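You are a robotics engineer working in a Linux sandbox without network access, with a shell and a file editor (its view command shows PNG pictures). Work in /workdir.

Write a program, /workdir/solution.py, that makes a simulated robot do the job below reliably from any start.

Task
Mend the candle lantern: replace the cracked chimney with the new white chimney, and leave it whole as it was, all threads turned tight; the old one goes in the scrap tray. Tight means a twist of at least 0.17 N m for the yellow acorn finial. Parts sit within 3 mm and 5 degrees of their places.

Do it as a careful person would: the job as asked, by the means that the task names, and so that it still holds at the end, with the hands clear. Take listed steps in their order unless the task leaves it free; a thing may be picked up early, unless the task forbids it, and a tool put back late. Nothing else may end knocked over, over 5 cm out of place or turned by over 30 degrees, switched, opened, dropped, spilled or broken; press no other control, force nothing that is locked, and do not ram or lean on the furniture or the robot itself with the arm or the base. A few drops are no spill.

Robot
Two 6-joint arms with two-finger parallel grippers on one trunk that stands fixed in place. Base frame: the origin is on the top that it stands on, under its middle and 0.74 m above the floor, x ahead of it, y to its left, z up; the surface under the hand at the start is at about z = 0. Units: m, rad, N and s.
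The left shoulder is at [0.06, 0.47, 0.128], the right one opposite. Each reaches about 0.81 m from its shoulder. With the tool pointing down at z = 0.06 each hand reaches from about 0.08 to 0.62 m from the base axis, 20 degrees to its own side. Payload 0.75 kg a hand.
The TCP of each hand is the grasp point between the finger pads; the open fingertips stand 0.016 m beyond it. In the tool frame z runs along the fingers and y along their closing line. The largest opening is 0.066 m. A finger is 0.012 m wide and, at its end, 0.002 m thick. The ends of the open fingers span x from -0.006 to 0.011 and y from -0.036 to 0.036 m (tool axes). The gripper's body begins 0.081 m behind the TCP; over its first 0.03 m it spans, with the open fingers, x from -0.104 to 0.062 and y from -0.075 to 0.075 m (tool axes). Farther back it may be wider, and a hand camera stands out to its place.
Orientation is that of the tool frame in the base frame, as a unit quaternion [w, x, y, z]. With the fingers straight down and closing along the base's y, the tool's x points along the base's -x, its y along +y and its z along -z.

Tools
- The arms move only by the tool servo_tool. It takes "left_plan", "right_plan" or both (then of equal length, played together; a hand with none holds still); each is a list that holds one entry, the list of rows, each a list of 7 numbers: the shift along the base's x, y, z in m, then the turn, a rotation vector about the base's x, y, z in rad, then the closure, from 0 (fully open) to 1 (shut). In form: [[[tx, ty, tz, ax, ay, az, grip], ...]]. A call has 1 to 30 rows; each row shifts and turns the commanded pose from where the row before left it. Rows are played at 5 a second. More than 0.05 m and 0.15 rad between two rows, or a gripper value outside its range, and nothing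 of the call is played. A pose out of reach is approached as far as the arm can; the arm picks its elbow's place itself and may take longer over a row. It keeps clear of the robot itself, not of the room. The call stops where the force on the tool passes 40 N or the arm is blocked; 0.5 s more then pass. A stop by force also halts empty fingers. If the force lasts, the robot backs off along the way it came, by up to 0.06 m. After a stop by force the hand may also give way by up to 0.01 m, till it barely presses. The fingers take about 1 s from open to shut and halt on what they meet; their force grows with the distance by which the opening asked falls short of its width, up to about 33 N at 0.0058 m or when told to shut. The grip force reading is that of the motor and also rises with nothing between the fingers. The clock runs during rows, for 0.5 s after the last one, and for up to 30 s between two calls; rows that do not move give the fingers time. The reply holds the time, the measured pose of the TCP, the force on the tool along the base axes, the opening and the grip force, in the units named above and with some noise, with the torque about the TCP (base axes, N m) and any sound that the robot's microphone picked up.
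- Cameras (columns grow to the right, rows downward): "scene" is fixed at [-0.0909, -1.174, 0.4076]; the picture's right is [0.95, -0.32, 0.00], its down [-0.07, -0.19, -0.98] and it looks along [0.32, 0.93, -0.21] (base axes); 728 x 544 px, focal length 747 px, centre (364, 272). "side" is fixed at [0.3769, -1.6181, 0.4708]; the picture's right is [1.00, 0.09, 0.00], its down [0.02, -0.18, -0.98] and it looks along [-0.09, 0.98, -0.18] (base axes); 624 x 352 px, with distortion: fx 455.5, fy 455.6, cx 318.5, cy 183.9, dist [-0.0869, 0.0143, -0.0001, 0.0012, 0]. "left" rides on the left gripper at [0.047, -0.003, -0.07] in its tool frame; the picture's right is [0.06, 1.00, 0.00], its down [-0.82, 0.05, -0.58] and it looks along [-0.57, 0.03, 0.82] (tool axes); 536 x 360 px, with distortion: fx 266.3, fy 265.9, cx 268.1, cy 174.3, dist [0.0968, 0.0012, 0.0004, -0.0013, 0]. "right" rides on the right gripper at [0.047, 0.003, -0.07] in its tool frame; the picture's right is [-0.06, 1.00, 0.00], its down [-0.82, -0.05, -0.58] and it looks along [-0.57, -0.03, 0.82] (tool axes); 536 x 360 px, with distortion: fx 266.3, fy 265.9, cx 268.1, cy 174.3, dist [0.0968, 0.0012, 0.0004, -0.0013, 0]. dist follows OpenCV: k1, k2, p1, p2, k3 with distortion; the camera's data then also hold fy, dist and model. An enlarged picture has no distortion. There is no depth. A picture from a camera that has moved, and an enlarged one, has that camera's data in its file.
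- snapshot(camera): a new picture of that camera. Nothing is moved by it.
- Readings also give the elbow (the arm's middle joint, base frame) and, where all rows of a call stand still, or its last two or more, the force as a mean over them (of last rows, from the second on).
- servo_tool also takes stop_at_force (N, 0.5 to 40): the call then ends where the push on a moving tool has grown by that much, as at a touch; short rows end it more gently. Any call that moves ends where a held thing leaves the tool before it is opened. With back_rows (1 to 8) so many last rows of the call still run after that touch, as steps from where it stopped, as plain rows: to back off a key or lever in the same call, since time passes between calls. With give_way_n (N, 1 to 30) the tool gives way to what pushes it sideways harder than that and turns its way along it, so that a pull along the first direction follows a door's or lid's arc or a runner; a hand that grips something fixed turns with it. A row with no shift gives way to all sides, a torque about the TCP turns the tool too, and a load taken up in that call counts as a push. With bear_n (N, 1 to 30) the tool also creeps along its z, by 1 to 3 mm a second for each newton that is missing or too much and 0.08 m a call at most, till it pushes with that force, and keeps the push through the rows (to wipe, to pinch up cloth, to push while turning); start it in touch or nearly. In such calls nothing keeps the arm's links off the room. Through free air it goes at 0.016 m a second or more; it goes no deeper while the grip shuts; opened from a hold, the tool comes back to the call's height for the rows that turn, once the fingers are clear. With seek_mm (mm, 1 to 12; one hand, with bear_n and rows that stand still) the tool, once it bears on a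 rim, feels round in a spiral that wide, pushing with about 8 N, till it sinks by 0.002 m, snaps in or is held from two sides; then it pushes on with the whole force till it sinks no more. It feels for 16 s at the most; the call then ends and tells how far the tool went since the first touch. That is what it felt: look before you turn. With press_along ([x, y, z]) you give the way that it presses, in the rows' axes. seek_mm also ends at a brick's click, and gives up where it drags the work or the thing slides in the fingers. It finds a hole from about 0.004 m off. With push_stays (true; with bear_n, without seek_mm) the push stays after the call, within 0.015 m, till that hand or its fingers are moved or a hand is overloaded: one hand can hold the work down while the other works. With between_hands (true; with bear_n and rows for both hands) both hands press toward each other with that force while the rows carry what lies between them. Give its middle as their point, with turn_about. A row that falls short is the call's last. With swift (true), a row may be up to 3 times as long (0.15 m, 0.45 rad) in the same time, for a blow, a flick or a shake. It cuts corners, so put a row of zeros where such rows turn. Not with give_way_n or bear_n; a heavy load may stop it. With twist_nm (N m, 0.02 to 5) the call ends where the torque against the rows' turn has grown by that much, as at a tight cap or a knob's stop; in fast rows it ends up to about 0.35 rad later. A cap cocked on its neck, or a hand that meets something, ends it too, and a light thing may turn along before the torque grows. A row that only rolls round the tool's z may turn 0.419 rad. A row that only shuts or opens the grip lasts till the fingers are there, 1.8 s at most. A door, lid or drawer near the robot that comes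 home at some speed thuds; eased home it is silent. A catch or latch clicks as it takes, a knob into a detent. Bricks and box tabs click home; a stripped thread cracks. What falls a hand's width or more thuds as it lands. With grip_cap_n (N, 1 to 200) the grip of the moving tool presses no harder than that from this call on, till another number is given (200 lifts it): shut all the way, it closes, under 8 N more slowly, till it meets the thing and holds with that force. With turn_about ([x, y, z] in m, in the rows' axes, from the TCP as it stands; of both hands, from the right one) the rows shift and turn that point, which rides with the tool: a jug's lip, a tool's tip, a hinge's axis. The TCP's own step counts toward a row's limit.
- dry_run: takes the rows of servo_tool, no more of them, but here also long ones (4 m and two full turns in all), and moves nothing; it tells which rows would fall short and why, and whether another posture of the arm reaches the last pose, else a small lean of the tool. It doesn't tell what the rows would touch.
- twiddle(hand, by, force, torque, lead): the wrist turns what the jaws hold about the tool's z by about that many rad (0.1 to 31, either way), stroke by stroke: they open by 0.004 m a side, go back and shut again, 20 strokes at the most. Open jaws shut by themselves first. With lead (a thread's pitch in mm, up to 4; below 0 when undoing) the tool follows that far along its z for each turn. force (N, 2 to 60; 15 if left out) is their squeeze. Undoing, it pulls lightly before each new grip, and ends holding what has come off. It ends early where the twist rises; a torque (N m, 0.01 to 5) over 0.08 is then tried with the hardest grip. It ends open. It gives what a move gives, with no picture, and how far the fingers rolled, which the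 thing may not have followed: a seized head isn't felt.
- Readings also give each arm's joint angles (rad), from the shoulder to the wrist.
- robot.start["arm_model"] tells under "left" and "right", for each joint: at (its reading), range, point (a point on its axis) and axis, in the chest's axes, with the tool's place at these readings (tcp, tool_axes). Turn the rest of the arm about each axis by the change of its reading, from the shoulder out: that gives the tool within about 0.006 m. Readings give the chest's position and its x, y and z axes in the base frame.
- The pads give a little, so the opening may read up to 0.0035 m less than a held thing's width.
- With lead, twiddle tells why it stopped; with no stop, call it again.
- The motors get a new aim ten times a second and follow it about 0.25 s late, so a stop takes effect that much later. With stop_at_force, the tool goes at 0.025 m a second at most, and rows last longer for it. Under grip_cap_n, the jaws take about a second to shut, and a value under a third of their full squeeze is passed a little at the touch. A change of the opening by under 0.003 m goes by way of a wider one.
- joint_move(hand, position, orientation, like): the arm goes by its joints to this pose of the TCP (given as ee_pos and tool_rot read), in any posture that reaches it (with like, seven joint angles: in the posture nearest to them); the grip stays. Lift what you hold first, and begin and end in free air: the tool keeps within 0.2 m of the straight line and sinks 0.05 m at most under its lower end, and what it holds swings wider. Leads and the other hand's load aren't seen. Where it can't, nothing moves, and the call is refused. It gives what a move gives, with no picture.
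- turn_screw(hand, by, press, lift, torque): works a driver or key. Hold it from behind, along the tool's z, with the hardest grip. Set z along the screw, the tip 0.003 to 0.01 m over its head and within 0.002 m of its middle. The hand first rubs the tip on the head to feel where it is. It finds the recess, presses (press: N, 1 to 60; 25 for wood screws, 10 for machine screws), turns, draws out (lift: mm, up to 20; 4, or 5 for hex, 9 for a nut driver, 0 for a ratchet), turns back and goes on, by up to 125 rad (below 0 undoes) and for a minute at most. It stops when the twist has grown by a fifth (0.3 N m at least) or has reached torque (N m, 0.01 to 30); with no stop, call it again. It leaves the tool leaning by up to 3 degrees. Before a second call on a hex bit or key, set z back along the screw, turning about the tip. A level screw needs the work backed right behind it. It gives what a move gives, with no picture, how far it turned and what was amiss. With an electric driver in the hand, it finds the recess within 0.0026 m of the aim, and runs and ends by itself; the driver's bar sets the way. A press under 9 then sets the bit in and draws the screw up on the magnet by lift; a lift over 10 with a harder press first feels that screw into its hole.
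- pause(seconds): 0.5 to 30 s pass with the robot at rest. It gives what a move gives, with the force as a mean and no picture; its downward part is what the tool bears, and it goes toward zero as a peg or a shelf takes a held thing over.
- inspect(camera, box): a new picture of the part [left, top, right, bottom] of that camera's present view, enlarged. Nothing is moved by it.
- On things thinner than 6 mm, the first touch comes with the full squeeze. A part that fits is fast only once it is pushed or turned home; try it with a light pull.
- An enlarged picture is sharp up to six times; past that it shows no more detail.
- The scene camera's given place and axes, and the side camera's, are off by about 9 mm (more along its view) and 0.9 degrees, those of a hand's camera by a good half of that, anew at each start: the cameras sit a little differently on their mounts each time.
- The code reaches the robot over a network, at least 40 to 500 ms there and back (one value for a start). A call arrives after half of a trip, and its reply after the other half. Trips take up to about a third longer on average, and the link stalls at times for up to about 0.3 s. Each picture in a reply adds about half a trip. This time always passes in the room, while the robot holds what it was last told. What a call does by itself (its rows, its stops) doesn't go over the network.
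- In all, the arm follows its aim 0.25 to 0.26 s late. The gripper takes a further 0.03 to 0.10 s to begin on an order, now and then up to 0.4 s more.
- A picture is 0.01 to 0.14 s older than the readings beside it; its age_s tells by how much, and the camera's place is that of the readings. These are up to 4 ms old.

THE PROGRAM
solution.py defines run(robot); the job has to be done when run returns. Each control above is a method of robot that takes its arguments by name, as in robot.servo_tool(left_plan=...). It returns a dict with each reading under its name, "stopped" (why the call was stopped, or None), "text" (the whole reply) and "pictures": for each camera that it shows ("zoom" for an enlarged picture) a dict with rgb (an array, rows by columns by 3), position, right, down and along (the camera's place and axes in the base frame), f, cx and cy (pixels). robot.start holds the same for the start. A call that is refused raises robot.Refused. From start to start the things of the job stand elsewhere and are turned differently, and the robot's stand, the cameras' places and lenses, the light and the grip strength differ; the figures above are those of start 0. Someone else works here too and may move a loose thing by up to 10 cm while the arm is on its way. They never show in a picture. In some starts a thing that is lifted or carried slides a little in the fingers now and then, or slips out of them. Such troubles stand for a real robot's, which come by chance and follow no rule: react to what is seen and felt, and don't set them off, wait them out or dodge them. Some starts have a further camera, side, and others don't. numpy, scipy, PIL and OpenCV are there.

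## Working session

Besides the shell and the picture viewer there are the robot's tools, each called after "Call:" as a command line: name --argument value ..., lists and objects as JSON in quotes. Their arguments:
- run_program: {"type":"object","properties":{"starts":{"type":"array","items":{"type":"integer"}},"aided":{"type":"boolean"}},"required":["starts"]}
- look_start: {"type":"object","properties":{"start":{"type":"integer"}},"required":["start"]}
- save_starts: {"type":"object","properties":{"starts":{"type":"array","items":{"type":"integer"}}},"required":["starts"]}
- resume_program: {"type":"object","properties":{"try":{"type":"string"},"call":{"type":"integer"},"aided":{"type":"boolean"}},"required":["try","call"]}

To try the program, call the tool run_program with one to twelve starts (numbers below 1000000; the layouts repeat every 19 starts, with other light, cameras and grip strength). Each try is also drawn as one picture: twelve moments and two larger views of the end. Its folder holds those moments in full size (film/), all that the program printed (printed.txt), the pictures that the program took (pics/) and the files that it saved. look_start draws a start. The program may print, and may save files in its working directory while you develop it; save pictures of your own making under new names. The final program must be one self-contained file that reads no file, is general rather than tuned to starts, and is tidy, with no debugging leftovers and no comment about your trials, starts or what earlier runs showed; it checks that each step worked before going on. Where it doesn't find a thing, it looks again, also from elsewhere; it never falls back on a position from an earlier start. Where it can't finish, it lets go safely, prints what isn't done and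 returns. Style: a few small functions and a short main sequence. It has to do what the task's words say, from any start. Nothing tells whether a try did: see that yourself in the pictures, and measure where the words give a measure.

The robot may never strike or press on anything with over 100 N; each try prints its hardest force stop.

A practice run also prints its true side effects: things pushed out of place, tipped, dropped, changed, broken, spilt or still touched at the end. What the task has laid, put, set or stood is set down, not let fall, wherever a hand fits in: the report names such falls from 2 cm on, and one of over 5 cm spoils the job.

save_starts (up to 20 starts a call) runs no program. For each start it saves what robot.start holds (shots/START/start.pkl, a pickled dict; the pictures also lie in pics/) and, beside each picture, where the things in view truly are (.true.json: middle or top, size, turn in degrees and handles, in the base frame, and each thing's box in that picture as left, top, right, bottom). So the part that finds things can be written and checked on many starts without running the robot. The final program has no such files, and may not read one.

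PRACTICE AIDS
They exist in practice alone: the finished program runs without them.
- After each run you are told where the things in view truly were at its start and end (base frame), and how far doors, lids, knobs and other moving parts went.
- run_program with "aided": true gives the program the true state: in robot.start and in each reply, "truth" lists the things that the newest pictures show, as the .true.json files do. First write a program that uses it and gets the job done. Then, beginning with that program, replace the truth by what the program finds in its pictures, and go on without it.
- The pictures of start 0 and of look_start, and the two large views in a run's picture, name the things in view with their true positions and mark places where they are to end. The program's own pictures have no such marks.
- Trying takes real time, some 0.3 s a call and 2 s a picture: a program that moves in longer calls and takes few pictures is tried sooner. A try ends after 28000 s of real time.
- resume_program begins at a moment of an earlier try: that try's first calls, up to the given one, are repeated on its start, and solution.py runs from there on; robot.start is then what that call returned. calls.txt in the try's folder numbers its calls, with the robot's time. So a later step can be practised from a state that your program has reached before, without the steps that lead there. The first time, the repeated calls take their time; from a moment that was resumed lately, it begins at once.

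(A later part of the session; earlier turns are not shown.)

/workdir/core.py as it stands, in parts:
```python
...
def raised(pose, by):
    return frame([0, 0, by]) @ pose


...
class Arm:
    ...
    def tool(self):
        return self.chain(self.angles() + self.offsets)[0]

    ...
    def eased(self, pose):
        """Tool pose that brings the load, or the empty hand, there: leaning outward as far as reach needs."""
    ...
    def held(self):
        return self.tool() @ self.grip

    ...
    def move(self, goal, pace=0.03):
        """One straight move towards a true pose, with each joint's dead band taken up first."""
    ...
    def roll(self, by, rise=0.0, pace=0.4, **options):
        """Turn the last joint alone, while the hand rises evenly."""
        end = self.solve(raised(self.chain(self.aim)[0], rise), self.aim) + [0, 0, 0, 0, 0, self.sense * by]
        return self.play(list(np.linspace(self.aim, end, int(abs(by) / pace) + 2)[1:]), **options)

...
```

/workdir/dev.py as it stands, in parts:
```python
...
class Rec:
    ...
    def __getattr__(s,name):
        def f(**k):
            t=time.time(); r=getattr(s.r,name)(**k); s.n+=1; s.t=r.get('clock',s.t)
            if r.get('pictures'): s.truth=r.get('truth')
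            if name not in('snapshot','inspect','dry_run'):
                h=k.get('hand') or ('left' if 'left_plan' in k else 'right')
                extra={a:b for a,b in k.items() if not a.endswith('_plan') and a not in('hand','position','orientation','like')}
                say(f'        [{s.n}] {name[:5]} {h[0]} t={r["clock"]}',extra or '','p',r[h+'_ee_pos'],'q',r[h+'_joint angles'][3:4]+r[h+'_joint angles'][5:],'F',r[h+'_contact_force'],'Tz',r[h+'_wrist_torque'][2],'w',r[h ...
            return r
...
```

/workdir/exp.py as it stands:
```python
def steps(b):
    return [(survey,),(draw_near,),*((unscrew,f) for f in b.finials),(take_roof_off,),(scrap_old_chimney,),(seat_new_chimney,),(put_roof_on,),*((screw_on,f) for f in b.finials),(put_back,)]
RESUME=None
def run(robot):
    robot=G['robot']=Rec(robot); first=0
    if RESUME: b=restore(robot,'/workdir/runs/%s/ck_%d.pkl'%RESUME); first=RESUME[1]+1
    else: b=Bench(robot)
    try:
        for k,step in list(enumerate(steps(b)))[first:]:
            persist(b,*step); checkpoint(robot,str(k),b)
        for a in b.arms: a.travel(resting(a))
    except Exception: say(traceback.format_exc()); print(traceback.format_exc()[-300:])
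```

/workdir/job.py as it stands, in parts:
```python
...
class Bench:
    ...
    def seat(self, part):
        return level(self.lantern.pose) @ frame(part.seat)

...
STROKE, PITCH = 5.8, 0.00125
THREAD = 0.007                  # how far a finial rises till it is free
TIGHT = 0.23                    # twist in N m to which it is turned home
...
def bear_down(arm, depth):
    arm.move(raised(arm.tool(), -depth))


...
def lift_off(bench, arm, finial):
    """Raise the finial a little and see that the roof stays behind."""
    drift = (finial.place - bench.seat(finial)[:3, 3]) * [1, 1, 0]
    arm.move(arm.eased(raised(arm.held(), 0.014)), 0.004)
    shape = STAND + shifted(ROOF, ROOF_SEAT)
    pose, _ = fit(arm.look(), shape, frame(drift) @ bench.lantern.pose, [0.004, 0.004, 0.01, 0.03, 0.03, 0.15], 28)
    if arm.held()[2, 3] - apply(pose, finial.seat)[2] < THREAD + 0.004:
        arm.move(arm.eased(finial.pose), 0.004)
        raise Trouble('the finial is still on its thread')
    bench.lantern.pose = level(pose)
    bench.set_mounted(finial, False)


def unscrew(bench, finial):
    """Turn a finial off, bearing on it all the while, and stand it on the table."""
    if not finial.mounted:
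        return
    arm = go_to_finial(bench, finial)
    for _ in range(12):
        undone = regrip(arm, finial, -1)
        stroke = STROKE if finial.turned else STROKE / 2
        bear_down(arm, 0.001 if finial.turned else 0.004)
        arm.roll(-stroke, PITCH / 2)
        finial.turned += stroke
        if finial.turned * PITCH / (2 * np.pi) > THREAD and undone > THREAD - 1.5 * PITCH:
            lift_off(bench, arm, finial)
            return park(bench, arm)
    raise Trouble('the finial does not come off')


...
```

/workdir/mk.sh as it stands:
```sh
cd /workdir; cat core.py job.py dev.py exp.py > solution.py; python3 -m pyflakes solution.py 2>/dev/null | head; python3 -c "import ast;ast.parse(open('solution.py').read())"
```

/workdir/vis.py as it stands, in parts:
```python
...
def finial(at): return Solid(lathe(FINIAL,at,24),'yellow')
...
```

Call:
run_program --starts '[3,8,4,15]' --aided true

```text
start 3: the program ran to its end; ended at 448 s after 211 calls; force stops 0; side effects: none; picture: runs/023_start3/film.png
truly, at the start (base frame, m): black candle lantern middle [0.224, 0.008, 0.084], turned -80.0 degrees; white chimney middle [0.38, 0.114, 0.062], turned 176.0 degrees; round lantern roof middle [0.224, 0.008, 0.189], turned -80.0 degrees; yellow acorn finial middle [0.285, 0.02, 0.175], turned -80.0 degrees; yellow acorn finial middle [0.184, 0.056, 0.175], turned -80.0 degrees; yellow acorn finial middle [0.203, -0.05, 0.175], turned -80.0 degrees; cracked chimney middle [0.224, 0.008, 0.086], turned -80.0 degrees; scrap tray top [0.325, -0.29, 0.004], turned -90.0 degrees; black dowel leg middle [0.301, 0.564, 0.048], turned -90.0 degrees; red drilled plinth middle [0.335, 0.4, 0.02], turned -90.0 degrees; woolly sheep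 body middle [0.405, 0.595, 0.03], turned -90.0 degrees; finished sample sheep middle [0.565, 0.42, 0.097], turned -102.0 degrees; black dowel leg middle [0.301, 0.616, 0.048], turned -90.0 degrees; black dowel leg middle [0.249, 0.564, 0.048], turned -90.0 degrees; scrap tray middle [0.325, -0.29, 0.015], turned -90.0 degrees; black dowel leg middle [0.249, 0.616, 0.048], turned -90.0 degrees
truly, at the end (base frame, m): black candle lantern middle [0.257, 0.024, 0.084], turned -81.0 degrees; white chimney middle [0.38, 0.114, 0.062], turned 176.0 degrees; round lantern roof middle [0.257, 0.024, 0.189], turned -81.0 degrees; yellow acorn finial middle [0.318, 0.034, 0.182], turned -61.0 degrees; yellow acorn finial middle [0.217, 0.072, 0.175], turned -81.0 degrees; yellow acorn finial middle [0.235, -0.034, 0.175], turned -81.0 degrees; cracked chimney middle [0.257, 0.024, 0.086], turned -81.0 degrees; scrap tray top [0.325, -0.29, 0.004], turned -90.0 degrees; wooden crow middle [0.35, 0.224, 0.041], turned -90.0 degrees; black sheep head middle [0.26, 0.242, 0.041], turned -90.0 degrees; leaflet middle [0.591, 0.033, 0.133], turned -87.0 degrees; scrap tray middle [0.325, -0.29, 0.015], turned -90.0 degrees; red drilled plinth middle [0.335, 0.4, 0.02], turned -90.0 degrees
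unscrew: the finial is still on its thread
unscrew: the finial is still on its thread
unscrew: the finial is still on its thread
unscrew: the finial is still on its thread
unscrew: the finial is still on its thread
    lift_off(bench, arm, finial)
    ~~~~~~~~^^^^^^^^^^^^^^^^^^^^
  File "solution.py", line 1235, in g
    try: r=f(*a,**k)
           ~^^^^^^^^
  File "solution.py", line 1053, in lift_off
    raise Trouble('the finial is still on its thread')
<run_path>.Trouble: the finial is still on its thread

start 8: the program ran to its end; ended at 769 s after 416 calls; force stops 0; side effects: none; picture: runs/023_start8/film.png
truly, at the start (base frame, m): black candle lantern middle [0.287, 0.051, 0.084], turned -91.0 degrees; white chimney middle [0.244, -0.145, 0.062], turned 176.0 degrees; round lantern roof middle [0.287, 0.051, 0.189], turned -91.0 degrees; yellow acorn finial middle [0.349, 0.05, 0.175], turned -91.0 degrees; yellow acorn finial middle [0.256, 0.105, 0.175], turned -91.0 degrees; yellow acorn finial middle [0.255, -0.002, 0.175], turned -91.0 degrees; cracked chimney middle [0.287, 0.051, 0.086], turned -91.0 degrees; scrap tray top [0.275, -0.29, 0.004], turned -90.0 degrees; wooden crow middle [0.3, 0.224, 0.041], turned -90.0 degrees; black sheep head middle [0.21, 0.242, 0.041], turned -90.0 degrees; leaflet middle [0.546, -0.166, 0.133], turned -99.0 degrees; scrap tray middle [0.275, -0.29, 0.015], turned -90.0 degrees; red drilled plinth middle [0.285, 0.4, 0.02], turned -90.0 degrees
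truly, at the end (base frame, m): black candle lantern middle [0.271, 0.037, 0.084], turned -107.0 degrees; white chimney middle [0.244, -0.145, 0.062], turned 176.0 degrees; round lantern roof middle [0.271, 0.037, 0.189], turned -107.0 degrees; yellow acorn finial middle [0.103, 0.146, 0.016], turned 78.0 degrees; yellow acorn finial middle [0.066, 0.197, 0.016], turned 77.0 degrees; yellow acorn finial middle [0.225, -0.005, 0.182], turned -80.0 degrees; cracked chimney middle [0.271, 0.037, 0.086], turned -107.0 degrees; scrap tray top [0.275, -0.29, 0.004], turned -90.0 degrees; black dowel leg middle [0.251, 0.564, 0.048], turned -90.0 degrees; black dowel leg middle [0.199, 0.564, 0.048], turned -90.0 degrees; red drilled plinth middle [0.285, 0.4, 0.02], turned -90.0 degrees; black dowel leg middle [0.251, 0.616, 0.048], turned -90.0 degrees; woolly sheep body middle [0.355, 0.595, 0.03], turned -90.0 degrees; black dowel leg middle [0.199, 0.616, 0.048], turned -90.0 degrees; black sheep head middle [0.21, 0.242, 0.041], turned -90.0 degrees; wooden crow middle [0.3, 0.224, 0.041], turned -90.0 degrees
unscrew: the finial is still on its thread
unscrew: the finial is still on its thread
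unscrew: the finial is still on its thread
unscrew: the finial is still on its thread
unscrew: the finial is still on its thread
unscrew: the finial is still on its thread
    lift_off(bench, arm, finial)
    ~~~~~~~~^^^^^^^^^^^^^^^^^^^^
  File "solution.py", line 1235, in g
    try: r=f(*a,**k)
           ~^^^^^^^^
  File "solution.py", line 1053, in lift_off
    raise Trouble('the finial is still on its thread')
<run_path>.Trouble: the finial is still on its thread

start 4: the program ran to its end; ended at 435 s after 204 calls; force stops 0; side effects: none; picture: runs/023_start4/film.png
truly, at the start (base frame, m): black candle lantern middle [0.167, -0.039, 0.084], turned -75.0 degrees; white chimney middle [0.182, -0.23, 0.062], turned 163.0 degrees; round lantern roof middle [0.167, -0.039, 0.189], turned -75.0 degrees; yellow acorn finial middle [0.227, -0.023, 0.175], turned -75.0 degrees; yellow acorn finial middle [0.123, 0.005, 0.175], turned -75.0 degrees; yellow acorn finial middle [0.151, -0.099, 0.175], turned -75.0 degrees; cracked chimney middle [0.167, -0.039, 0.086], turned -75.0 degrees; scrap tray top [0.397, -0.143, 0.004], turned 7.0 degrees; black dowel leg middle [0.301, 0.514, 0.048], turned -90.0 degrees; woolly sheep body middle [0.405, 0.545, 0.03], turned -90.0 degrees; black dowel leg middle [0.301, 0.566, 0.048], turned -90.0 degrees; black dowel leg middle [0.249, 0.514, 0.048], turned -90.0 degrees; black dowel leg middle [0.249, 0.566, 0.048], turned -90.0 degrees; red drilled plinth middle [0.335, 0.35, 0.02], turned -90.0 degrees; finished sample sheep middle [0.565, 0.37, 0.097], turned -102.0 degrees; scrap tray middle [0.397, -0.143, 0.015], turned 7.0 degrees
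truly, at the end (base frame, m): black candle lantern middle [0.205, -0.039, 0.084], turned -72.0 degrees; white chimney middle [0.182, -0.23, 0.062], turned 163.0 degrees; round lantern roof middle [0.205, -0.039, 0.189], turned -72.0 degrees; yellow acorn finial middle [0.264, -0.02, 0.182], turned -55.0 degrees; yellow acorn finial middle [0.159, 0.003, 0.175], turned -72.0 degrees; yellow acorn finial middle [0.191, -0.099, 0.175], turned -72.0 degrees; cracked chimney middle [0.205, -0.039, 0.086], turned -72.0 degrees; scrap tray top [0.397, -0.143, 0.004], turned 7.0 degrees; black dowel leg middle [0.301, 0.514, 0.048], turned -90.0 degrees; black dowel leg middle [0.249, 0.514, 0.048], turned -90.0 degrees; black dowel leg middle [0.301, 0.566, 0.048], turned -90.0 degrees; black dowel leg middle [0.249, 0.566, 0.048], turned -90.0 degrees; black sheep head middle [0.26, 0.192, 0.041], turned -90.0 degrees; woolly sheep body middle [0.405, 0.545, 0.03], turned -90.0 degrees; wooden crow middle [0.35, 0.174, 0.041], turned -90.0 degrees; scrap tray middle [0.397, -0.143, 0.015], turned 7.0 degrees
unscrew: the finial is still on its thread
unscrew: the finial is still on its thread
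unscrew: the finial is still on its thread
unscrew: the finial is still on its thread
unscrew: the finial is still on its thread
    lift_off(bench, arm, finial)
    ~~~~~~~~^^^^^^^^^^^^^^^^^^^^
  File "solution.py", line 1235, in g
    try: r=f(*a,**k)
           ~^^^^^^^^
  File "solution.py", line 1053, in lift_off
    raise Trouble('the finial is still on its thread')
<run_path>.Trouble: the finial is still on its thread

start 15: the program ran to its end; ended at 443 s after 211 calls; force stops 0; side effects: none; picture: runs/023_start15/film.png
truly, at the start (base frame, m): black candle lantern middle [0.155, 0.0, 0.084], turned -88.0 degrees; white chimney middle [0.143, -0.165, 0.062], turned -74.0 degrees; round lantern roof middle [0.155, 0.0, 0.189], turned -88.0 degrees; yellow acorn finial middle [0.217, 0.002, 0.175], turned -88.0 degrees; yellow acorn finial middle [0.123, 0.052, 0.175], turned -88.0 degrees; yellow acorn finial middle [0.126, -0.055, 0.175], turned -88.0 degrees; cracked chimney middle [0.155, 0.0, 0.086], turned -88.0 degrees; scrap tray top [0.275, -0.29, 0.004], turned -90.0 degrees; finished sample sheep middle [0.515, 0.42, 0.097], turned -102.0 degrees; woolly sheep body middle [0.355, 0.595, 0.03], turned -90.0 degrees; black dowel leg middle [0.251, 0.564, 0.048], turned -90.0 degrees; red drilled plinth middle [0.285, 0.4, 0.02], turned -90.0 degrees; scrap tray middle [0.275, -0.29, 0.015], turned -90.0 degrees; black dowel leg middle [0.251, 0.616, 0.048], turned -90.0 degrees; black dowel leg middle [0.199, 0.564, 0.048], turned -90.0 degrees; leaflet middle [0.512, -0.055, 0.133], turned -103.0 degrees
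truly, at the end (base frame, m): black candle lantern middle [0.191, 0.002, 0.084], turned -95.0 degrees; white chimney middle [0.143, -0.165, 0.062], turned -74.0 degrees; round lantern roof middle [0.191, 0.002, 0.189], turned -95.0 degrees; yellow acorn finial middle [0.253, -0.003, 0.182], turned -70.0 degrees; yellow acorn finial middle [0.164, 0.058, 0.175], turned -95.0 degrees; yellow acorn finial middle [0.156, -0.049, 0.175], turned -95.0 degrees; cracked chimney middle [0.191, 0.002, 0.086], turned -95.0 degrees; scrap tray top [0.275, -0.29, 0.004], turned -90.0 degrees; wooden crow middle [0.3, 0.224, 0.041], turned -90.0 degrees; black sheep head middle [0.21, 0.242, 0.041], turned -90.0 degrees; leaflet middle [0.512, -0.055, 0.133], turned -103.0 degrees; scrap tray middle [0.275, -0.29, 0.015], turned -90.0 degrees
unscrew: the finial is still on its thread
unscrew: the finial is still on its thread
unscrew: the finial is still on its thread
unscrew: the finial is still on its thread
unscrew: the finial is still on its thread
    lift_off(bench, arm, finial)
    ~~~~~~~~^^^^^^^^^^^^^^^^^^^^
  File "solution.py", line 1235, in g
    try: r=f(*a,**k)
           ~^^^^^^^^
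  File "solution.py", line 1053, in lift_off
    raise Trouble('the finial is still on its thread')
<run_path>.Trouble: the finial is still on its thread
```

```bash
cd /workdir; L=$(grep -n "> lift_off" runs/023_start3/log.txt | head -1 | cut -d: -f1); sed -n $((L-28)),$((L+8))p runs/023_start3/log.txt | cut -c1-170; grep -A6 "> lift_off" runs/023_start8/log.txt | cut -c1-170 | head -40; grep -A4 "> lift_off" runs/021_start3/log.txt | cut -c1-170
```

```text
        [82] servo l t=198.3  p [0.281, 0.0114, 0.1867] q [0.962, 1.611, -2.906] F [-0.7, -0.6, 0.4] Tz 0.0 w 0.0363 0.0  
    > refine left finial t=198.3 n=82
        fit q=0.97 p[285.3  20.8 166.3] tilt[0. 0.] yaw-26.2 pic 83
    < refine  p[285.3  20.8 166.3] tilt[0. 0.] yaw-26.2 TRUE [0.286, 0.02] z0.165 tilt0 yaw-33.0
        [84] servo l t=199.8  p [0.2822, 0.0112, 0.1842] q [0.93, 1.641, -2.922] F [-5.3, 9.9, -4.4] Tz 0.0 w 0.0363 0.0  
        [85] servo l t=201.0  p [0.2825, 0.0114, 0.1888] q [0.915, 1.655, -2.908] F [4.2, -8.1, -0.1] Tz -0.03 w 0.0363 0.0  
      settle True 2 [ 0.4  0.4  1.2 -7.4 -3.9 -7. ]
    > close_on left finial t=201.0 n=85
        [86] servo l t=202.1  p [0.2832, 0.0113, 0.1892] q [0.916, 1.651, -2.909] F [4.2, -7.4, 0.3] Tz 0.0 w 0.0233 33.1  
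  < regrip 0.0052
        [87] servo l t=203.4  p [0.2831, 0.0114, 0.1892] q [0.929, 1.641, -2.909] F [3.1, -6.4, -0.7] Tz 0.06 w 0.0233 32.9  
        [88] servo l t=207.1  p [0.2829, 0.0131, 0.1903] q [0.927, 1.648, 2.88] F [-0.1, -1.0, 3.1] Tz -0.01 w 0.0233 33.6  
  > regrip left finial -1 t=207.1 n=88
        [89] servo l t=208.2  p [0.283, 0.013, 0.1906] q [0.929, 1.646, 2.887] F [-2.6, 5.9, -4.0] Tz -0.03 w 0.0363 0.0  
        [90] servo l t=211.9  p [0.2834, 0.0123, 0.1904] q [0.929, 1.642, -2.904] F [0.1, -1.5, -1.4] Tz -0.04 w 0.0363 0.0  
    > refine left finial t=211.9 n=90
        fit q=1.00 p[284.8  22.6 167.2] tilt[0. 0.] yaw-54.8 pic 91
    < refine  p[284.8  22.6 167.2] tilt[0. 0.] yaw-54.8 TRUE [0.286, 0.021] z0.166 tilt0 yaw-62.0
        [92] servo l t=213.4  p [0.2844, 0.0134, 0.1898] q [0.932, 1.642, -2.923] F [5.4, -9.0, 2.8] Tz 0.0 w 0.0363 0.1  
        [93] servo l t=214.7  p [0.2824, 0.0135, 0.1879] q [0.937, 1.642, -2.913] F [5.8, -11.4, 2.7] Tz 0.0 w 0.0363 0.0  
        [94] servo l t=215.9  p [0.2825, 0.0132, 0.1882] q [0.937, 1.641, -2.918] F [3.2, -6.4, 0.3] Tz 0.0 w 0.0363 0.0  
        [95] servo l t=217.2  p [0.2827, 0.0133, 0.1902] q [0.937, 1.641, -2.911] F [2.7, -5.5, -1.5] Tz -0.03 w 0.0363 0.1  
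      settle True 4 [-0.2  0.3  0.7  0.6 -1.5 -5.6]
    > close_on left finial t=217.2 n=95
        [96] servo l t=218.2  p [0.2829, 0.0138, 0.1907] q [0.939, 1.639, -2.911] F [7.2, -12.8, 3.2] Tz 0.02 w 0.0234 33.2  
  < regrip 0.0061
        [97] servo l t=219.5  p [0.2828, 0.0138, 0.1907] q [0.944, 1.632, -2.909] F [5.7, -11.9, 3.5] Tz 0.0 w 0.0234 33.1  
        [98] servo l t=223.2  p [0.2824, 0.0155, 0.1916] q [0.948, 1.637, 2.878] F [1.0, 0.2, 0.5] Tz 0.0 w 0.0234 33.2  
  > lift_off  left finial t=223.2 n=98
        [99] servo l t=225.1  p [0.2807, 0.0139, 0.1992] q [0.899, 1.679, 2.889] F [-5.5, 11.8, -11.8] Tz -0.03 w 0.0234 32.2  
        fit q=0.71 p[229.1  11.    5.1] tilt[-2.4 -0.2] yaw-78.4 pic 100
        [101] servo l t=232.3  p [0.289, 0.0166, 0.1957] q [0.922, 1.653, -0.766] F [5.2, -9.0, -1.2] Tz 0.05 w 0.0236 32.9  
        [102] servo l t=236.6  p [0.2902, 0.0173, 0.1937] q [0.937, 1.639, -2.904] F [2.1, -2.5, -4.7] Tz 0.06 w 0.0236 32.8  
  ! lift_off TROUBLE the finial is still on its thread
! unscrew TROUBLE the finial is still on its thread
> clear_hands  t=236.6 n=102
        [103] servo l t=237.6  p [0.2867, 0.0157, 0.194] q [0.937, 1.639, -2.913] F [1.7, -3.7, -2.5] Tz 0.03 w 0.0368 0.1  
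  > lift_off  left finial t=226.9 n=107
        [108] servo l t=228.8  p [0.3532, 0.0579, 0.2026] q [0.78, 1.794, 2.756] F [-6.2, 8.9, -6.0] Tz 0.02 w 0.0234 32.8  
        fit q=0.66 p[294.7  51.   -0.7] tilt[-0.4 -0. ] yaw-93.5 pic 109
  > park  left t=228.8 n=109
    > set_down left p[104. 144.   0.] tilt[0. 0.] yaw72.6 t=228.8 n=109
        [110] servo l t=231.4  p [0.3521, 0.0596, 0.2615] q [0.564, 1.929, 2.751] F [-2.9, 3.7, -4.5] Tz 0.0 w 0.0234 32.7  
        [111] servo l t=238.2  p [0.1795, 0.1203, 0.2799] q [1.361, 1.721, 0.66] F [3.6, -8.4, 4.6] Tz 0.0 w 0.0234 33.0  
--
  > lift_off  left finial t=358.9 n=187
        [188] servo l t=360.7  p [0.2587, 0.1138, 0.2] q [1.424, 1.56, 2.756] F [-1.9, 3.2, -10.6] Tz 0.01 w 0.0235 33.1  
        fit q=0.60 p[290.9  55.    6.8] tilt[-0.1 -0.7] yaw-93.2 pic 189
        [190] servo l t=367.8  p [0.2648, 0.1154, 0.1916] q [1.44, 1.539, -0.902] F [2.0, -1.9, 2.4] Tz 0.02 w 0.0235 32.8  
        [191] servo l t=372.0  p [0.2635, 0.1137, 0.1909] q [1.442, 1.534, -3.044] F [-2.0, 3.0, 0.9] Tz 0.02 w 0.0235 33.0  
  ! lift_off TROUBLE the finial is still on its thread
! unscrew TROUBLE the finial is still on its thread
--
  > lift_off  left finial t=405.9 n=214
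        [215] servo l t=407.8  p [0.2644, 0.1154, 0.2056] q [1.408, 1.567, 2.754] F [-1.4, 0.9, -3.6] Tz -0.02 w 0.0232 33.6  
        fit q=0.98 p[293.3  51.1  -0.1] tilt[-0.2  0. ] yaw-92.0 pic 216
  > park  left t=407.8 n=216
    > set_down left p[ 68. 196.   0.] tilt[0. 0.] yaw47.1 t=407.8 n=216
        [217] servo l t=410.3  p [0.2648, 0.117, 0.2678] q [1.183, 1.778, 2.752] F [-4.3, 7.5, -5.6] Tz 0.02 w 0.0232 32.8  
        [218] servo l t=417.1  p [0.1044, 0.1858, 0.2704] q [1.67, 1.707, 0.312] F [1.6, -7.5, 2.2] Tz 0.02 w 0.0232 32.9  
--
  > lift_off  right finial t=565.2 n=313
        [314] servo r t=567.0  p [0.2489, -0.0001, 0.1963] q [0.88, 1.7, -2.896] F [-4.9, -12.5, -9.9] Tz 0.0 w 0.0233 33.2  
        fit q=1.00 p[286.3  42.8   4.8] tilt[0.6 1. ] yaw-92.8 pic 315
        [316] servo r t=574.0  p [0.2466, 0.0004, 0.1931] q [0.913, 1.672, 0.759] F [-2.3, -4.4, -11.8] Tz 0.04 w 0.0233 32.8  
        [317] servo r t=578.2  p [0.2458, 0.0009, 0.1917] q [0.929, 1.656, 2.908] F [4.2, 10.0, 0.2] Tz 0.02 w 0.0233 32.8  
  ! lift_off TROUBLE the finial is still on its thread
! unscrew TROUBLE the finial is still on its thread
--
  > lift_off  right finial t=611.1 n=337
        [338] servo r t=612.9  p [0.2447, -0.0005, 0.199] q [0.892, 1.696, -2.89] F [-4.9, -12.4, -10.0] Tz -0.02 w 0.0234 33.0  
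        fit q=0.96 p[281.8  38.5   5.6] tilt[1.  1.4] yaw-93.8 pic 339
        [340] servo r t=620.0  p [0.2395, 0.0017, 0.1956] q [0.935, 1.656, 0.761] F [0.8, 4.3, -3.3] Tz 0.08 w 0.0234 33.0  
        [341] servo r t=624.2  p [0.2401, 0.002, 0.192] q [0.956, 1.634, 2.908] F [3.4, 10.3, 1.1] Tz 0.05 w 0.0234 33.3  
  ! lift_off TROUBLE the finial is still on its thread
! unscrew TROUBLE the finial is still on its thread
--
  > lift_off  left finial t=225.8 n=100
        [101] servo l t=227.7  p [0.2852, 0.0135, 0.2075] q [0.846, 1.712, 2.878] F [-5.2, 10.5, -5.0] Tz -0.01 w 0.0236 33.0  
        fit q=0.75 p[225.2   8.3   1.5] tilt[0.4 0.9] yaw-80.7 pic 102
  > park  left t=227.7 n=102
    > set_down left p[176. 256.   0.] tilt[ 0. -0.] yaw-80.9 t=227.7 n=102
--
  > lift_off  left finial t=377.1 n=186
        [187] servo l t=379.0  p [0.1781, 0.0464, 0.2038] q [1.314, 1.541, 2.885] F [0.0, 1.0, -3.5] Tz -0.03 w 0.0235 33.1  
        fit q=0.94 p[220.6   5.1   0.6] tilt[0.8 0.8] yaw-77.6 pic 188
  > park  left t=379.0 n=188
    > set_down left p[176. 200.   0.] tilt[ 0. -0.] yaw-105.4 t=379.0 n=188
--
  > lift_off  right finial t=518.1 n=263
        [264] servo r t=520.0  p [0.2061, -0.0492, 0.205] q [1.274, 1.56, -2.939] F [-1.7, -3.8, -4.1] Tz 0.01 w 0.0235 32.8  
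        fit q=0.81 p[221.6  11.5   0.9] tilt[ 0.6 -0.7] yaw-76.5 pic 265
  > park  right t=520.0 n=265
    > set_down right p[ 108. -168.    0.] tilt[ 0. -0.] yaw-98.0 t=520.0 n=265
```

```bash
cd /workdir; python3 - <<'E'
j=open('job.py').read()
j=j.replace('''    drift = (finial.place - bench.seat(finial)[:3, 3]) * [1, 1, 0]
    arm.move(arm.eased(raised(arm.held(), 0.014)), 0.004)''','''    start, drift = arm.tool(), (finial.place - bench.seat(finial)[:3, 3]) * [1, 1, 0]
    arm.move(raised(start, 0.014), 0.004)''')
j=j.replace("        arm.move(arm.eased(finial.pose), 0.004)\n","        arm.move(start, 0.004)\n")
j=j.replace('''        stroke = STROKE if finial.turned else STROKE / 2
        bear_down(arm, 0.001 if finial.turned else 0.004)
        arm.roll(-stroke, PITCH / 2)
        finial.turned += stroke
        if finial.turned * PITCH / (2 * np.pi) > THREAD and undone > THREAD - 1.5 * PITCH:''','''        bear_down(arm, 0.001 if finial.turned else 0.004)
        arm.roll(-STROKE, PITCH)
        finial.turned += STROKE / (2 * np.pi)
        if finial.turned > TURNS and undone > THREAD - 1.5 * PITCH:''')
j=j.replace("THREAD = 0.007                  # how far a finial rises till it is free","THREAD, TURNS = 0.007, 6.2      # how far a finial rises and turns till it is free")
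open('job.py','w').write(j)
E
sh mk.sh
```

```text
(no output)
```

Call:
run_program --starts '[3,8,4,15]' --aided true

```text
start 3: the program ran to its end; ended at 578 s after 300 calls; force stops 0; side effects: none; picture: runs/024_start3/film.png
truly, at the start (base frame, m): black candle lantern middle [0.224, 0.008, 0.084], turned -80.0 degrees; white chimney middle [0.38, 0.114, 0.062], turned 176.0 degrees; round lantern roof middle [0.224, 0.008, 0.189], turned -80.0 degrees; yellow acorn finial middle [0.285, 0.02, 0.175], turned -80.0 degrees; yellow acorn finial middle [0.184, 0.056, 0.175], turned -80.0 degrees; yellow acorn finial middle [0.203, -0.05, 0.175], turned -80.0 degrees; cracked chimney middle [0.224, 0.008, 0.086], turned -80.0 degrees; scrap tray top [0.325, -0.29, 0.004], turned -90.0 degrees; black dowel leg middle [0.301, 0.564, 0.048], turned -90.0 degrees; red drilled plinth middle [0.335, 0.4, 0.02], turned -90.0 degrees; woolly sheep body middle [0.405, 0.595, 0.03], turned -90.0 degrees; finished sample sheep middle [0.565, 0.42, 0.097], turned -102.0 degrees; black dowel leg middle [0.301, 0.616, 0.048], turned -90.0 degrees; black dowel leg middle [0.249, 0.564, 0.048], turned -90.0 degrees; scrap tray middle [0.325, -0.29, 0.015], turned -90.0 degrees; black dowel leg middle [0.249, 0.616, 0.048], turned -90.0 degrees
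truly, at the end (base frame, m): black candle lantern middle [0.227, 0.01, 0.084], turned -76.0 degrees; white chimney middle [0.38, 0.114, 0.062], turned 176.0 degrees; round lantern roof middle [0.227, 0.01, 0.189], turned -76.0 degrees; yellow acorn finial middle [0.18, 0.255, 0.016], turned -76.0 degrees; yellow acorn finial middle [0.013, 0.234, 0.016], turned -118.0 degrees; yellow acorn finial middle [0.326, -0.436, 0.016], turned -158.0 degrees; cracked chimney middle [0.227, 0.01, 0.086], turned -76.0 degrees; scrap tray top [0.325, -0.29, 0.004], turned -90.0 degrees; black dowel leg middle [0.301, 0.564, 0.048], turned -90.0 degrees; black dowel leg middle [0.249, 0.564, 0.048], turned -90.0 degrees; red drilled plinth middle [0.335, 0.4, 0.02], turned -90.0 degrees; black dowel leg middle [0.301, 0.616, 0.048], turned -90.0 degrees; black dowel leg middle [0.249, 0.616, 0.048], turned -90.0 degrees; black sheep head middle [0.26, 0.242, 0.041], turned -90.0 degrees; woolly sheep body middle [0.405, 0.595, 0.03], turned -90.0 degrees; wooden crow middle [0.35, 0.224, 0.041], turned -90.0 degrees
take_roof_off: the roof does not lie in the fingers as it should
^^^^^^^^^^^^^^^
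  File "solution.py", line 1257, in play
    try: return _play(self,path,**k)
                ~~~~~^^^^^^^^^^^^^^^
  File "solution.py", line 450, in play
    raise Trouble(f'the {lost.name} slipped from the {self.name} hand')
<run_path>.Trouble: the roof slipped from the right hand

start 8: the program ran to its end; ended at 1439 s after 796 calls; force stops 0; side effects: none; picture: runs/024_start8/film.png
truly, at the start (base frame, m): black candle lantern middle [0.287, 0.051, 0.084], turned -91.0 degrees; white chimney middle [0.244, -0.145, 0.062], turned 176.0 degrees; round lantern roof middle [0.287, 0.051, 0.189], turned -91.0 degrees; yellow acorn finial middle [0.349, 0.05, 0.175], turned -91.0 degrees; yellow acorn finial middle [0.256, 0.105, 0.175], turned -91.0 degrees; yellow acorn finial middle [0.255, -0.002, 0.175], turned -91.0 degrees; cracked chimney middle [0.287, 0.051, 0.086], turned -91.0 degrees; scrap tray top [0.275, -0.29, 0.004], turned -90.0 degrees; wooden crow middle [0.3, 0.224, 0.041], turned -90.0 degrees; black sheep head middle [0.21, 0.242, 0.041], turned -90.0 degrees; leaflet middle [0.546, -0.166, 0.133], turned -99.0 degrees; scrap tray middle [0.275, -0.29, 0.015], turned -90.0 degrees; red drilled plinth middle [0.285, 0.4, 0.02], turned -90.0 degrees
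truly, at the end (base frame, m): black candle lantern middle [0.311, 0.104, 0.084], turned -65.0 degrees; white chimney middle [0.312, 0.105, 0.086], turned -161.0 degrees; round lantern roof middle [0.311, 0.104, 0.189], turned -65.0 degrees; yellow acorn finial middle [0.367, 0.131, 0.175], turned 76.0 degrees; yellow acorn finial middle [0.26, 0.139, 0.175], turned 63.0 degrees; yellow acorn finial middle [0.32, 0.068, 0.173], turned 120.0 degrees; cracked chimney middle [0.275, -0.289, 0.066], turned -108.0 degrees; scrap tray top [0.275, -0.29, 0.004], turned -90.0 degrees; wooden crow middle [0.3, 0.224, 0.041], turned -90.0 degrees; black sheep head middle [0.21, 0.242, 0.041], turned -90.0 degrees; scrap tray middle [0.275, -0.29, 0.015], turned -90.0 degrees; leaflet middle [0.546, -0.166, 0.133], turned -99.0 degrees; red drilled plinth middle [0.285, 0.4, 0.02], turned -90.0 degrees
screw_on: the finial is not where it was
screw_on: the finial is not where it was
screw_on: the finial is not where it was
screw_on: the finial is not where it was
screw_on: the finial is not where it was
screw_on: the finial is not where it was
screw_on: the finial is not where it was
screw_on: the finial is not where it was
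line 881, in approach
    refine(arm, thing)
    ~~~~~~^^^^^^^^^^^^
  File "solution.py", line 1234, in g
    try: r=f(*a,**k)
           ~^^^^^^^^
  File "solution.py", line 841, in refine
    raise Trouble(f'the {thing.name} is not where it was')
<run_path>.Trouble: the finial is not where it was

start 4: the program ran to its end; ended at 1355 s after 770 calls; force stops 0; side effects: none; picture: runs/024_start4/film.png
truly, at the start (base frame, m): black candle lantern middle [0.167, -0.039, 0.084], turned -75.0 degrees; white chimney middle [0.182, -0.23, 0.062], turned 163.0 degrees; round lantern roof middle [0.167, -0.039, 0.189], turned -75.0 degrees; yellow acorn finial middle [0.227, -0.023, 0.175], turned -75.0 degrees; yellow acorn finial middle [0.123, 0.005, 0.175], turned -75.0 degrees; yellow acorn finial middle [0.151, -0.099, 0.175], turned -75.0 degrees; cracked chimney middle [0.167, -0.039, 0.086], turned -75.0 degrees; scrap tray top [0.397, -0.143, 0.004], turned 7.0 degrees; black dowel leg middle [0.301, 0.514, 0.048], turned -90.0 degrees; woolly sheep body middle [0.405, 0.545, 0.03], turned -90.0 degrees; black dowel leg middle [0.301, 0.566, 0.048], turned -90.0 degrees; black dowel leg middle [0.249, 0.514, 0.048], turned -90.0 degrees; black dowel leg middle [0.249, 0.566, 0.048], turned -90.0 degrees; red drilled plinth middle [0.335, 0.35, 0.02], turned -90.0 degrees; finished sample sheep middle [0.565, 0.37, 0.097], turned -102.0 degrees; scrap tray middle [0.397, -0.143, 0.015], turned 7.0 degrees
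truly, at the end (base frame, m): black candle lantern middle [0.168, -0.031, 0.084], turned 106.0 degrees; white chimney middle [0.168, -0.03, 0.086], turned -9.0 degrees; round lantern roof middle [0.168, -0.03, 0.189], turned 106.0 degrees; yellow acorn finial middle [0.108, -0.048, 0.175], turned -124.0 degrees; yellow acorn finial middle [0.213, -0.074, 0.175], turned -139.0 degrees; yellow acorn finial middle [0.182, 0.03, 0.182], turned -67.0 degrees; cracked chimney middle [0.395, -0.143, 0.066], turned -106.0 degrees; scrap tray top [0.397, -0.143, 0.004], turned 7.0 degrees; black dowel leg middle [0.301, 0.514, 0.048], turned -90.0 degrees; black dowel leg middle [0.249, 0.514, 0.048], turned -90.0 degrees; black dowel leg middle [0.301, 0.566, 0.048], turned -90.0 degrees; black dowel leg middle [0.249, 0.566, 0.048], turned -90.0 degrees; woolly sheep body middle [0.405, 0.545, 0.03], turned -90.0 degrees; red drilled plinth middle [0.335, 0.35, 0.02], turned -90.0 degrees; finished sample sheep middle [0.565, 0.37, 0.097], turned -102.0 degrees; black sheep head middle [0.26, 0.192, 0.041], turned -90.0 degrees
screw_on: the finial is not where it was
screw_on: the finial is not where it was
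screw_on: the finial is not where it was
put_back: the right arm was stopped: stopped in row 1 (right hand): the held thing left the tool; the commanded pose is now the measured one
put_back: the right arm was stopped: stopped in row 3 (right hand): the held thing left the tool; the commanded pose is now the measured one

start 15: the program ran to its end; ended at 869 s after 478 calls; force stops 0; side effects: none; picture: runs/024_start15/film.png
truly, at the start (base frame, m): black candle lantern middle [0.155, 0.0, 0.084], turned -88.0 degrees; white chimney middle [0.143, -0.165, 0.062], turned -74.0 degrees; round lantern roof middle [0.155, 0.0, 0.189], turned -88.0 degrees; yellow acorn finial middle [0.217, 0.002, 0.175], turned -88.0 degrees; yellow acorn finial middle [0.123, 0.052, 0.175], turned -88.0 degrees; yellow acorn finial middle [0.126, -0.055, 0.175], turned -88.0 degrees; cracked chimney middle [0.155, 0.0, 0.086], turned -88.0 degrees; scrap tray top [0.275, -0.29, 0.004], turned -90.0 degrees; finished sample sheep middle [0.515, 0.42, 0.097], turned -102.0 degrees; woolly sheep body middle [0.355, 0.595, 0.03], turned -90.0 degrees; black dowel leg middle [0.251, 0.564, 0.048], turned -90.0 degrees; red drilled plinth middle [0.285, 0.4, 0.02], turned -90.0 degrees; scrap tray middle [0.275, -0.29, 0.015], turned -90.0 degrees; black dowel leg middle [0.251, 0.616, 0.048], turned -90.0 degrees; black dowel leg middle [0.199, 0.564, 0.048], turned -90.0 degrees; leaflet middle [0.512, -0.055, 0.133], turned -103.0 degrees
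truly, at the end (base frame, m): black candle lantern middle [0.152, -0.006, 0.084], turned -90.0 degrees; white chimney middle [0.152, -0.005, 0.086], turned -70.0 degrees; round lantern roof middle [0.152, -0.006, 0.189], turned -90.0 degrees; yellow acorn finial middle [0.211, -0.017, 0.18], turned 126.0 degrees; yellow acorn finial middle [0.105, 0.197, 0.016], turned -92.0 degrees; yellow acorn finial middle [0.31, -0.138, 0.016], turned -141.0 degrees; cracked chimney middle [0.274, -0.291, 0.066], turned -111.0 degrees; scrap tray top [0.275, -0.29, 0.004], turned -90.0 degrees; black dowel leg middle [0.251, 0.564, 0.048], turned -90.0 degrees; black dowel leg middle [0.199, 0.564, 0.048], turned -90.0 degrees; red drilled plinth middle [0.285, 0.4, 0.02], turned -90.0 degrees; black dowel leg middle [0.251, 0.616, 0.048], turned -90.0 degrees; woolly sheep body middle [0.355, 0.595, 0.03], turned -90.0 degrees; black dowel leg middle [0.199, 0.616, 0.048], turned -90.0 degrees; black sheep head middle [0.21, 0.242, 0.041], turned -90.0 degrees; wooden crow middle [0.3, 0.224, 0.041], turned -90.0 degrees
unscrew: the finial is not where it was
screw_on: the finial is not where it was
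screw_on: the finial is not where it was
screw_on: the finial is not where it was
screw_on: the finial is not where it was
screw_on: the finial is not where it was
line 881, in approach
    refine(arm, thing)
    ~~~~~~^^^^^^^^^^^^
  File "solution.py", line 1234, in g
    try: r=f(*a,**k)
           ~^^^^^^^^
  File "solution.py", line 841, in refine
    raise Trouble(f'the {thing.name} is not where it was')
<run_path>.Trouble: the finial is not where it was
```

```bash
cd /workdir; cat > lg.sh <<'E'
# lg.sh RUN FROM TO : log lines between call numbers
python3 - "$@" <<'P'
import sys,re
run,a,b=sys.argv[1],int(sys.argv[2]),int(sys.argv[3]); quiet=len(sys.argv)>4; n=0
for l in open(f'/workdir/runs/{run}/log.txt'):
    m=re.match(r'\s*\[(\d+)\]',l)
    if m: n=int(m[1])
    if a<=n<=b:
        if quiet and (m or 'fit q' in l or 'grip_for' in l or 'support' in l): continue
        if re.match(r'\s*> (refine|recognise|grip_for|close_on|measure_grip)',l): continue
        l=re.sub(r' t=[\d.]+','',l.rstrip()); l=l.replace('servo ','').replace('the commanded pose is now the measured one','')
        l=re.sub(r' q \[[^\]]*, ([^\],]*)\]',r' r\1',l); l=re.sub(r'^\s+',lambda m:' '*(len(m[0])//2),l)
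        print(l[:210])
P
E
for s in 3 8 4 15; do echo == $s; grep  "CHECKPOINT\|^! " runs/024_start$s/log.txt | tr '\n' ';' | sed 's/CHECKPOINT/C/g; s/TROUBLE//g'; echo; done; sh lg.sh 024_start3 284 300
```

```text
== 3
C 0 36;C 1 36;C 2 120;C 3 203;C 4 278;! take_roof_off  the roof does not lie in the fingers as it should;! clear_hands  the roof slipped from the right hand;
== 8
C 0 37;C 1 37;C 2 126;C 3 212;C 4 303;C 5 334;C 6 372;C 7 414;C 8 460;C 9 564;! screw_on  the finial is not where it was;! screw_on  the finial is not where it was;! screw_on  the finial is not where it was;C 10 729;! screw_on  the finial is not where it was;! screw_on  the finial is not where it was;! screw_on  the finial is not where it was;! screw_on  the finial is not where it was;! screw_on  the finial is not where it was;
== 4
C 0 36;C 1 36;C 2 116;C 3 199;C 4 277;C 5 308;C 6 345;C 7 382;C 8 424;! screw_on  the finial is not where it was;C 9 535;C 10 635;! screw_on  the finial is not where it was;! screw_on  the finial is not where it was;C 11 707;! put_back  the right arm was stopped: stopped in row 1 (right hand): the held thing left the tool; the commanded pose is now the measured one;! put_back  the right arm was stopped: stopped in row 3 (right hand): the held thing left the tool; the commanded pose is now the measured one;C 12 768;
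== 15
C 0 36;C 1 36;C 2 113;! unscrew  the finial is not where it was;C 3 205;C 4 284;C 5 309;C 6 343;C 7 377;C 8 413;! screw_on  the finial is not where it was;! screw_on  the finial is not where it was;! screw_on  the finial is not where it was;! screw_on  the finial is not where it was;! screw_on  the finial is not where it was;
    [285] r  p [0.2263, 0.0172, 0.2511] r-0.651 F [-0.2, -1.6, -1.2] Tz 0.02 w 0.0301 0.0
    [286] r  p [0.2259, 0.0154, 0.2629] r-0.641 F [-4.4, -12.5, -7.6] Tz 0.03 w 0.0301 0.0
    [287] r  p [0.227, 0.0166, 0.2516] r-0.628 F [1.5, 4.2, -0.7] Tz 0.03 w 0.0301 0.1
    [288] r  p [0.2266, 0.0153, 0.261] r-0.635 F [-5.1, -11.5, -7.2] Tz 0.01 w 0.0301 0.1
   settle True 3 [ 0.1  0.8 -4.  -0.5  0.6 -0.4]
    [289] r  p [0.2262, 0.014, 0.2248] r-0.646 F [5.4, 15.2, 4.7] Tz 0.0 w 0.0301 0.0
    [290] r  p [0.2269, 0.0157, 0.2339] r-0.641 F [-4.9, -12.4, -6.1] Tz 0.0 w 0.0301 0.0
    [291] r  p [0.2282, 0.0168, 0.2282] r-0.641 F [-2.6, -7.7, -3.9] Tz 0.03 w 0.0301 0.0
    [292] r  p [0.227, 0.0174, 0.2272] r-0.639 F [2.6, 6.2, -1.0] Tz 0.02 w 0.0301 0.1
    [293] r  p [0.2251, 0.0155, 0.2289] r-0.639 F [0.9, 3.1, -2.8] Tz -0.02 w 0.0301 0.1
    [294] r  p [0.2276, 0.0165, 0.2318] r-0.642 F [0.3, -0.3, -3.1] Tz -0.02 w 0.0301 0.1
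   settle False 6 [-0.6 -0.2 -1.7 -4.6  5.7 -0.3]
    [295] r  p [0.2265, 0.0172, 0.2338] r-0.642 F [3.0, 9.4, 1.5] Tz 0.04 w 0.0053 32.6
    [296] r  p [0.2275, 0.0176, 0.2601] r-0.641 F [-3.9, -12.4, -8.3] Tz 0.01 w 0.0053 32.6
    [297] r  p [0.2278, 0.0159, 0.2703] r-0.635 F [6.0, 15.9, 7.0] Tz -0.01 w 0.0063 0.0
    fit q=0.08 p[230.    9.1 263.1] tilt[-1.5 -1.6] yaw-75.6 pic 298
    fit q=0.07 p[229.    9.6 256. ] tilt[-1.5  1.2] yaw-75.8 pic 298
    fit q=0.12 p[227.    7.2 248. ] tilt[-2.5  0.1] yaw-77.2 pic 298
  ! measure_grip TROUBLE the roof does not lie in the fingers as it should
 ! pick TROUBLE the roof does not lie in the fingers as it should
! take_roof_off TROUBLE the roof does not lie in the fingers as it should
> clear_hands  n=298
 > park  right n=298
  > set_down right p[ 132. -180.    0.] tilt[0. 0.] yaw-70.5 n=298
    [299] r  p [0.2273, 0.015, 0.2718] r-0.635 F [-3.5, -9.6, -5.1] Tz 0.04 w 0.0001 26.0 STOP stopped in row 1 (right hand): the held thing left the tool; 
    [300] r  p [0.2268, 0.0156, 0.2713] r-0.635 F [0.1, -0.2, 0.0] Tz -0.06 w 0.03 0.0
  ! set_down TROUBLE the roof slipped from the right hand
 ! park TROUBLE the roof slipped from the right hand
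! clear_hands TROUBLE the roof slipped from the right hand
Traceback (most recent call last):
 File "solution.py", line 1190, in persist
  return step(bench, *parts)
 File "solution.py", line 1234, in g
  try: r=f(*a,**k)
     ~^^^^^^^^
 File "solution.py", line 1118, in take_roof_off
  pick(bench, arm, bench.roof)
  ~~~~^^^^^^^^^^^^^^^^^^^^^^^^
 File "solution.py", line 1234, in g
  try: r=f(*a,**k)
     ~^^^^^^^^
 File "solution.py", line 907, in pick
  return measure_grip(arm)
 File "solution.py", line 1234, in g
  try: r=f(*a,**k)
     ~^^^^^^^^
 File "solution.py", line 855, in measure_grip
  raise Trouble(f'the {thing.name} does not lie in the fingers as it should')
<run_path>.Trouble: the roof does not lie in the fingers as it should

During handling of the above exception, another exception occurred:

Traceback (most recent call last):
 File "solution.py", line 1300, in run
  persist(b,*step); checkpoint(robot,str(k),b)
  ~~~~~~~^^^^^^^^^
 File "solution.py", line 1193, in persist
  clear_hands(bench)
  ~~~~~~~~~~~^^^^^^^
 File "solution.py", line 1234, in g
  try: r=f(*a,**k)
     ~^^^^^^^^
 File "solution.py", line 1180, in clear_hands
  park(bench, arm)
  ~~~~^^^^^^^^^^^^
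 File "solution.py", line 1234, in g
  try: r=f(*a,**k)
     ~^^^^^^^^
 File "solution.py", line 969, in park
  set_down(arm, arm.turned(place, arm.bearing(place) + askew))
  ~~~~~~~~^^^^^^^^^^^^^^^^^^^^^^^^^^^^^^^^^^^^^^^^^^^^^^^^^^^^
 File "solution.py", line 1234, in g
  try: r=f(*a,**k)
     ~^^^^^^^^
 File "solution.py", line 935, in set_down
  arm.travel(goal)
  ~~~~~~~~~~^^^^^^
 File "solution.py", line 537, in travel
  self.move(goal)
  ~~~~~~~~~^^^^^^
 File "solution.py", line 1266, in move
  _move(self,goal,*a,**k)
  ~~~~~^^^^^^^^^^^^^^^^^^
 File "solution.py", line 508, in move
  self.play(path + path[-1:])
  ~~~~~~~~~^^^^^^^^^^^^^^^^^^
 File "solution.py", line 1257, in play
  try: return _play(self,path,**k)
        ~~~~~^^^^^^^^^^^^^^^
 File "solution.py", line 450, in play
  raise Trouble(f'the {lost.name} slipped from the {self.name} hand')
<run_path>.Trouble: the roof slipped from the right hand
```

```bash
cd /workdir; cat > t30.py <<'E'
import numpy as np,glob
np.set_printoptions(precision=1,suppress=True,linewidth=200)
LAG=np.array([0.0025, 0.012, 0.007, 0.003, 0.004, 0.003])
for f in sorted(glob.glob('runs/024*/moves.txt')):
    M=np.loadtxt(f)
    for left in(1,0):
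        m=M[(M[:,1]==left)]
        q0,w,sl,dq,da=(m[:,4+6*k:10+6*k] for k in range(5))
        out=[]
        for j in range(6):
            rev=(m[:,3]==1)&(np.abs(sl[:,j])>0.8*LAG[j])&(np.sign(w[:,j])==-np.sign(sl[:,j]))&(np.abs(dq[:,j])>.002)&(np.abs(w[:,j])<.03)&(np.sign(dq[:,j])==np.sign(w[:,j]))
            d=(np.abs(da[rev,j])-np.abs(dq[rev,j]))*500
            out.append('%d: %.1f±%.1f(%d)'%(j,np.median(d),np.std(d),len(d)) if len(d) else '-')
        print(f[5:16],'LR'[1-left],*out)
m=np.loadtxt('runs/024_start3/moves.txt'); 
for r in m[(m[:,0]>=283)&(m[:,0]<=297)]:
    q0,w,sl,dq,da=(r[4+6*k:10+6*k]*1e3 for k in range(5)); print(int(r[0]),'w',w[[1,2,4]],'sl',sl[[1,2,4]],'da',da[[1,2,4]],'dq',dq[[1,2,4]])
E
python3 t30.py
```

```text
024_start15 L 0: 1.4±0.8(5) 1: 10.3±1.6(11) 2: 4.6±1.9(7) 3: 1.2±1.5(12) 4: 0.8±1.4(5) 5: 1.8±1.9(12)
024_start15 R 0: 2.6±0.2(2) 1: 10.7±2.8(9) 2: 6.8±1.7(10) 3: 1.8±0.1(3) 4: 2.4±1.8(7) 5: 1.8±1.0(11)
024_start3/ L 0: 1.1±0.4(6) 1: 10.6±0.6(4) 2: 3.5±1.8(17) 3: 1.0±0.9(6) 4: 0.9±2.3(10) 5: 1.8±2.3(7)
024_start3/ R 0: 1.6±0.0(1) 1: 7.2±2.3(3) 2: 3.9±6.0(7) 3: 1.3±1.0(3) 4: 0.3±3.5(10) 5: 2.8±0.0(2)
024_start4/ L 0: 1.8±0.8(5) 1: 10.8±1.5(5) 2: 5.8±2.6(16) 3: 1.4±1.3(15) 4: 2.2±1.8(19) 5: 1.8±1.8(17)
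024_start4/ R 0: 1.6±1.2(31) 1: 9.3±2.9(28) 2: 5.7±1.9(22) 3: 1.7±1.2(28) 4: 2.0±1.8(42) 5: 1.6±2.0(45)
024_start8/ L 0: 1.8±1.4(22) 1: 10.3±3.5(20) 2: 4.5±4.7(39) 3: 1.7±1.1(48) 4: 1.8±2.7(68) 5: 2.2±1.4(29)
024_start8/ R 0: 1.1±1.6(5) 1: 9.4±3.6(8) 2: 4.0±4.1(13) 3: 1.7±1.1(21) 4: 0.9±2.9(16) 5: 2.3±1.0(11)
283 w [  2.7  40.6 -11.7] sl [12. -7.  4.] da [  0.9  53.6 -19.1] dq [  8.7  38.9 -13.9]
286 w [  0.4 -21.7  13.9] sl [12.  7. -4.] da [  0.  -34.7  21.3] dq [  2.3 -46.2  29.5]
287 w [ -1.9  24.5 -15.6] sl [ 9.7 -7.   4. ] da [-21.1  37.4 -23. ] dq [ -8.   54.6 -35. ]
288 w [  6.  -30.1  19.3] sl [-11.4   7.   -4. ] da [ 27.6 -43.1  26.7] dq [ 13.2 -57.5  38.9]
289 w [ -70.7  234.4 -163. ] sl [12. -7.  4.] da [ -92.9  247.4 -170.4] dq [ -89.   283.7 -191.3]
290 w [ 18.3 -49.3  28.4] sl [-12.   7.  -4.] da [ 40.5 -62.2  35.8] dq [ 17.3 -60.5  37.4]
291 w [ 1.1 11.2 -9. ] sl [12. -7.  4.] da [  0.1  24.2 -16.4] dq [ 7.3  6.7 -7.6]
292 w [-6.3  4.5 -1.5] sl [12.  7. -4.] da [-28.5   3.5  -1. ] dq [-0.8  4.8 -4.3]
293 w [-5.5 -0.2  2.8] sl [-12.   7.  -4.] da [-3.7 -1.8 10.2] dq [-2.5 -1.9 12.2]
294 w [-3.   1.7 -9.4] sl [-12.   7.   4.] da [ -1.2   0.8 -16.8] dq [ -5.4   0.1 -11.7]
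296 w [  56.3 -186.5  130.1] sl [-12.   7.  -4.] da [  78.5 -199.4  137.5] dq [  72.4 -220.3  149.9]
297 w [-36.   19.  -17.9] sl [12. -7.  4.] da [-58.2  32.  -25.4] dq [-30.2  19.7 -20.9]
```

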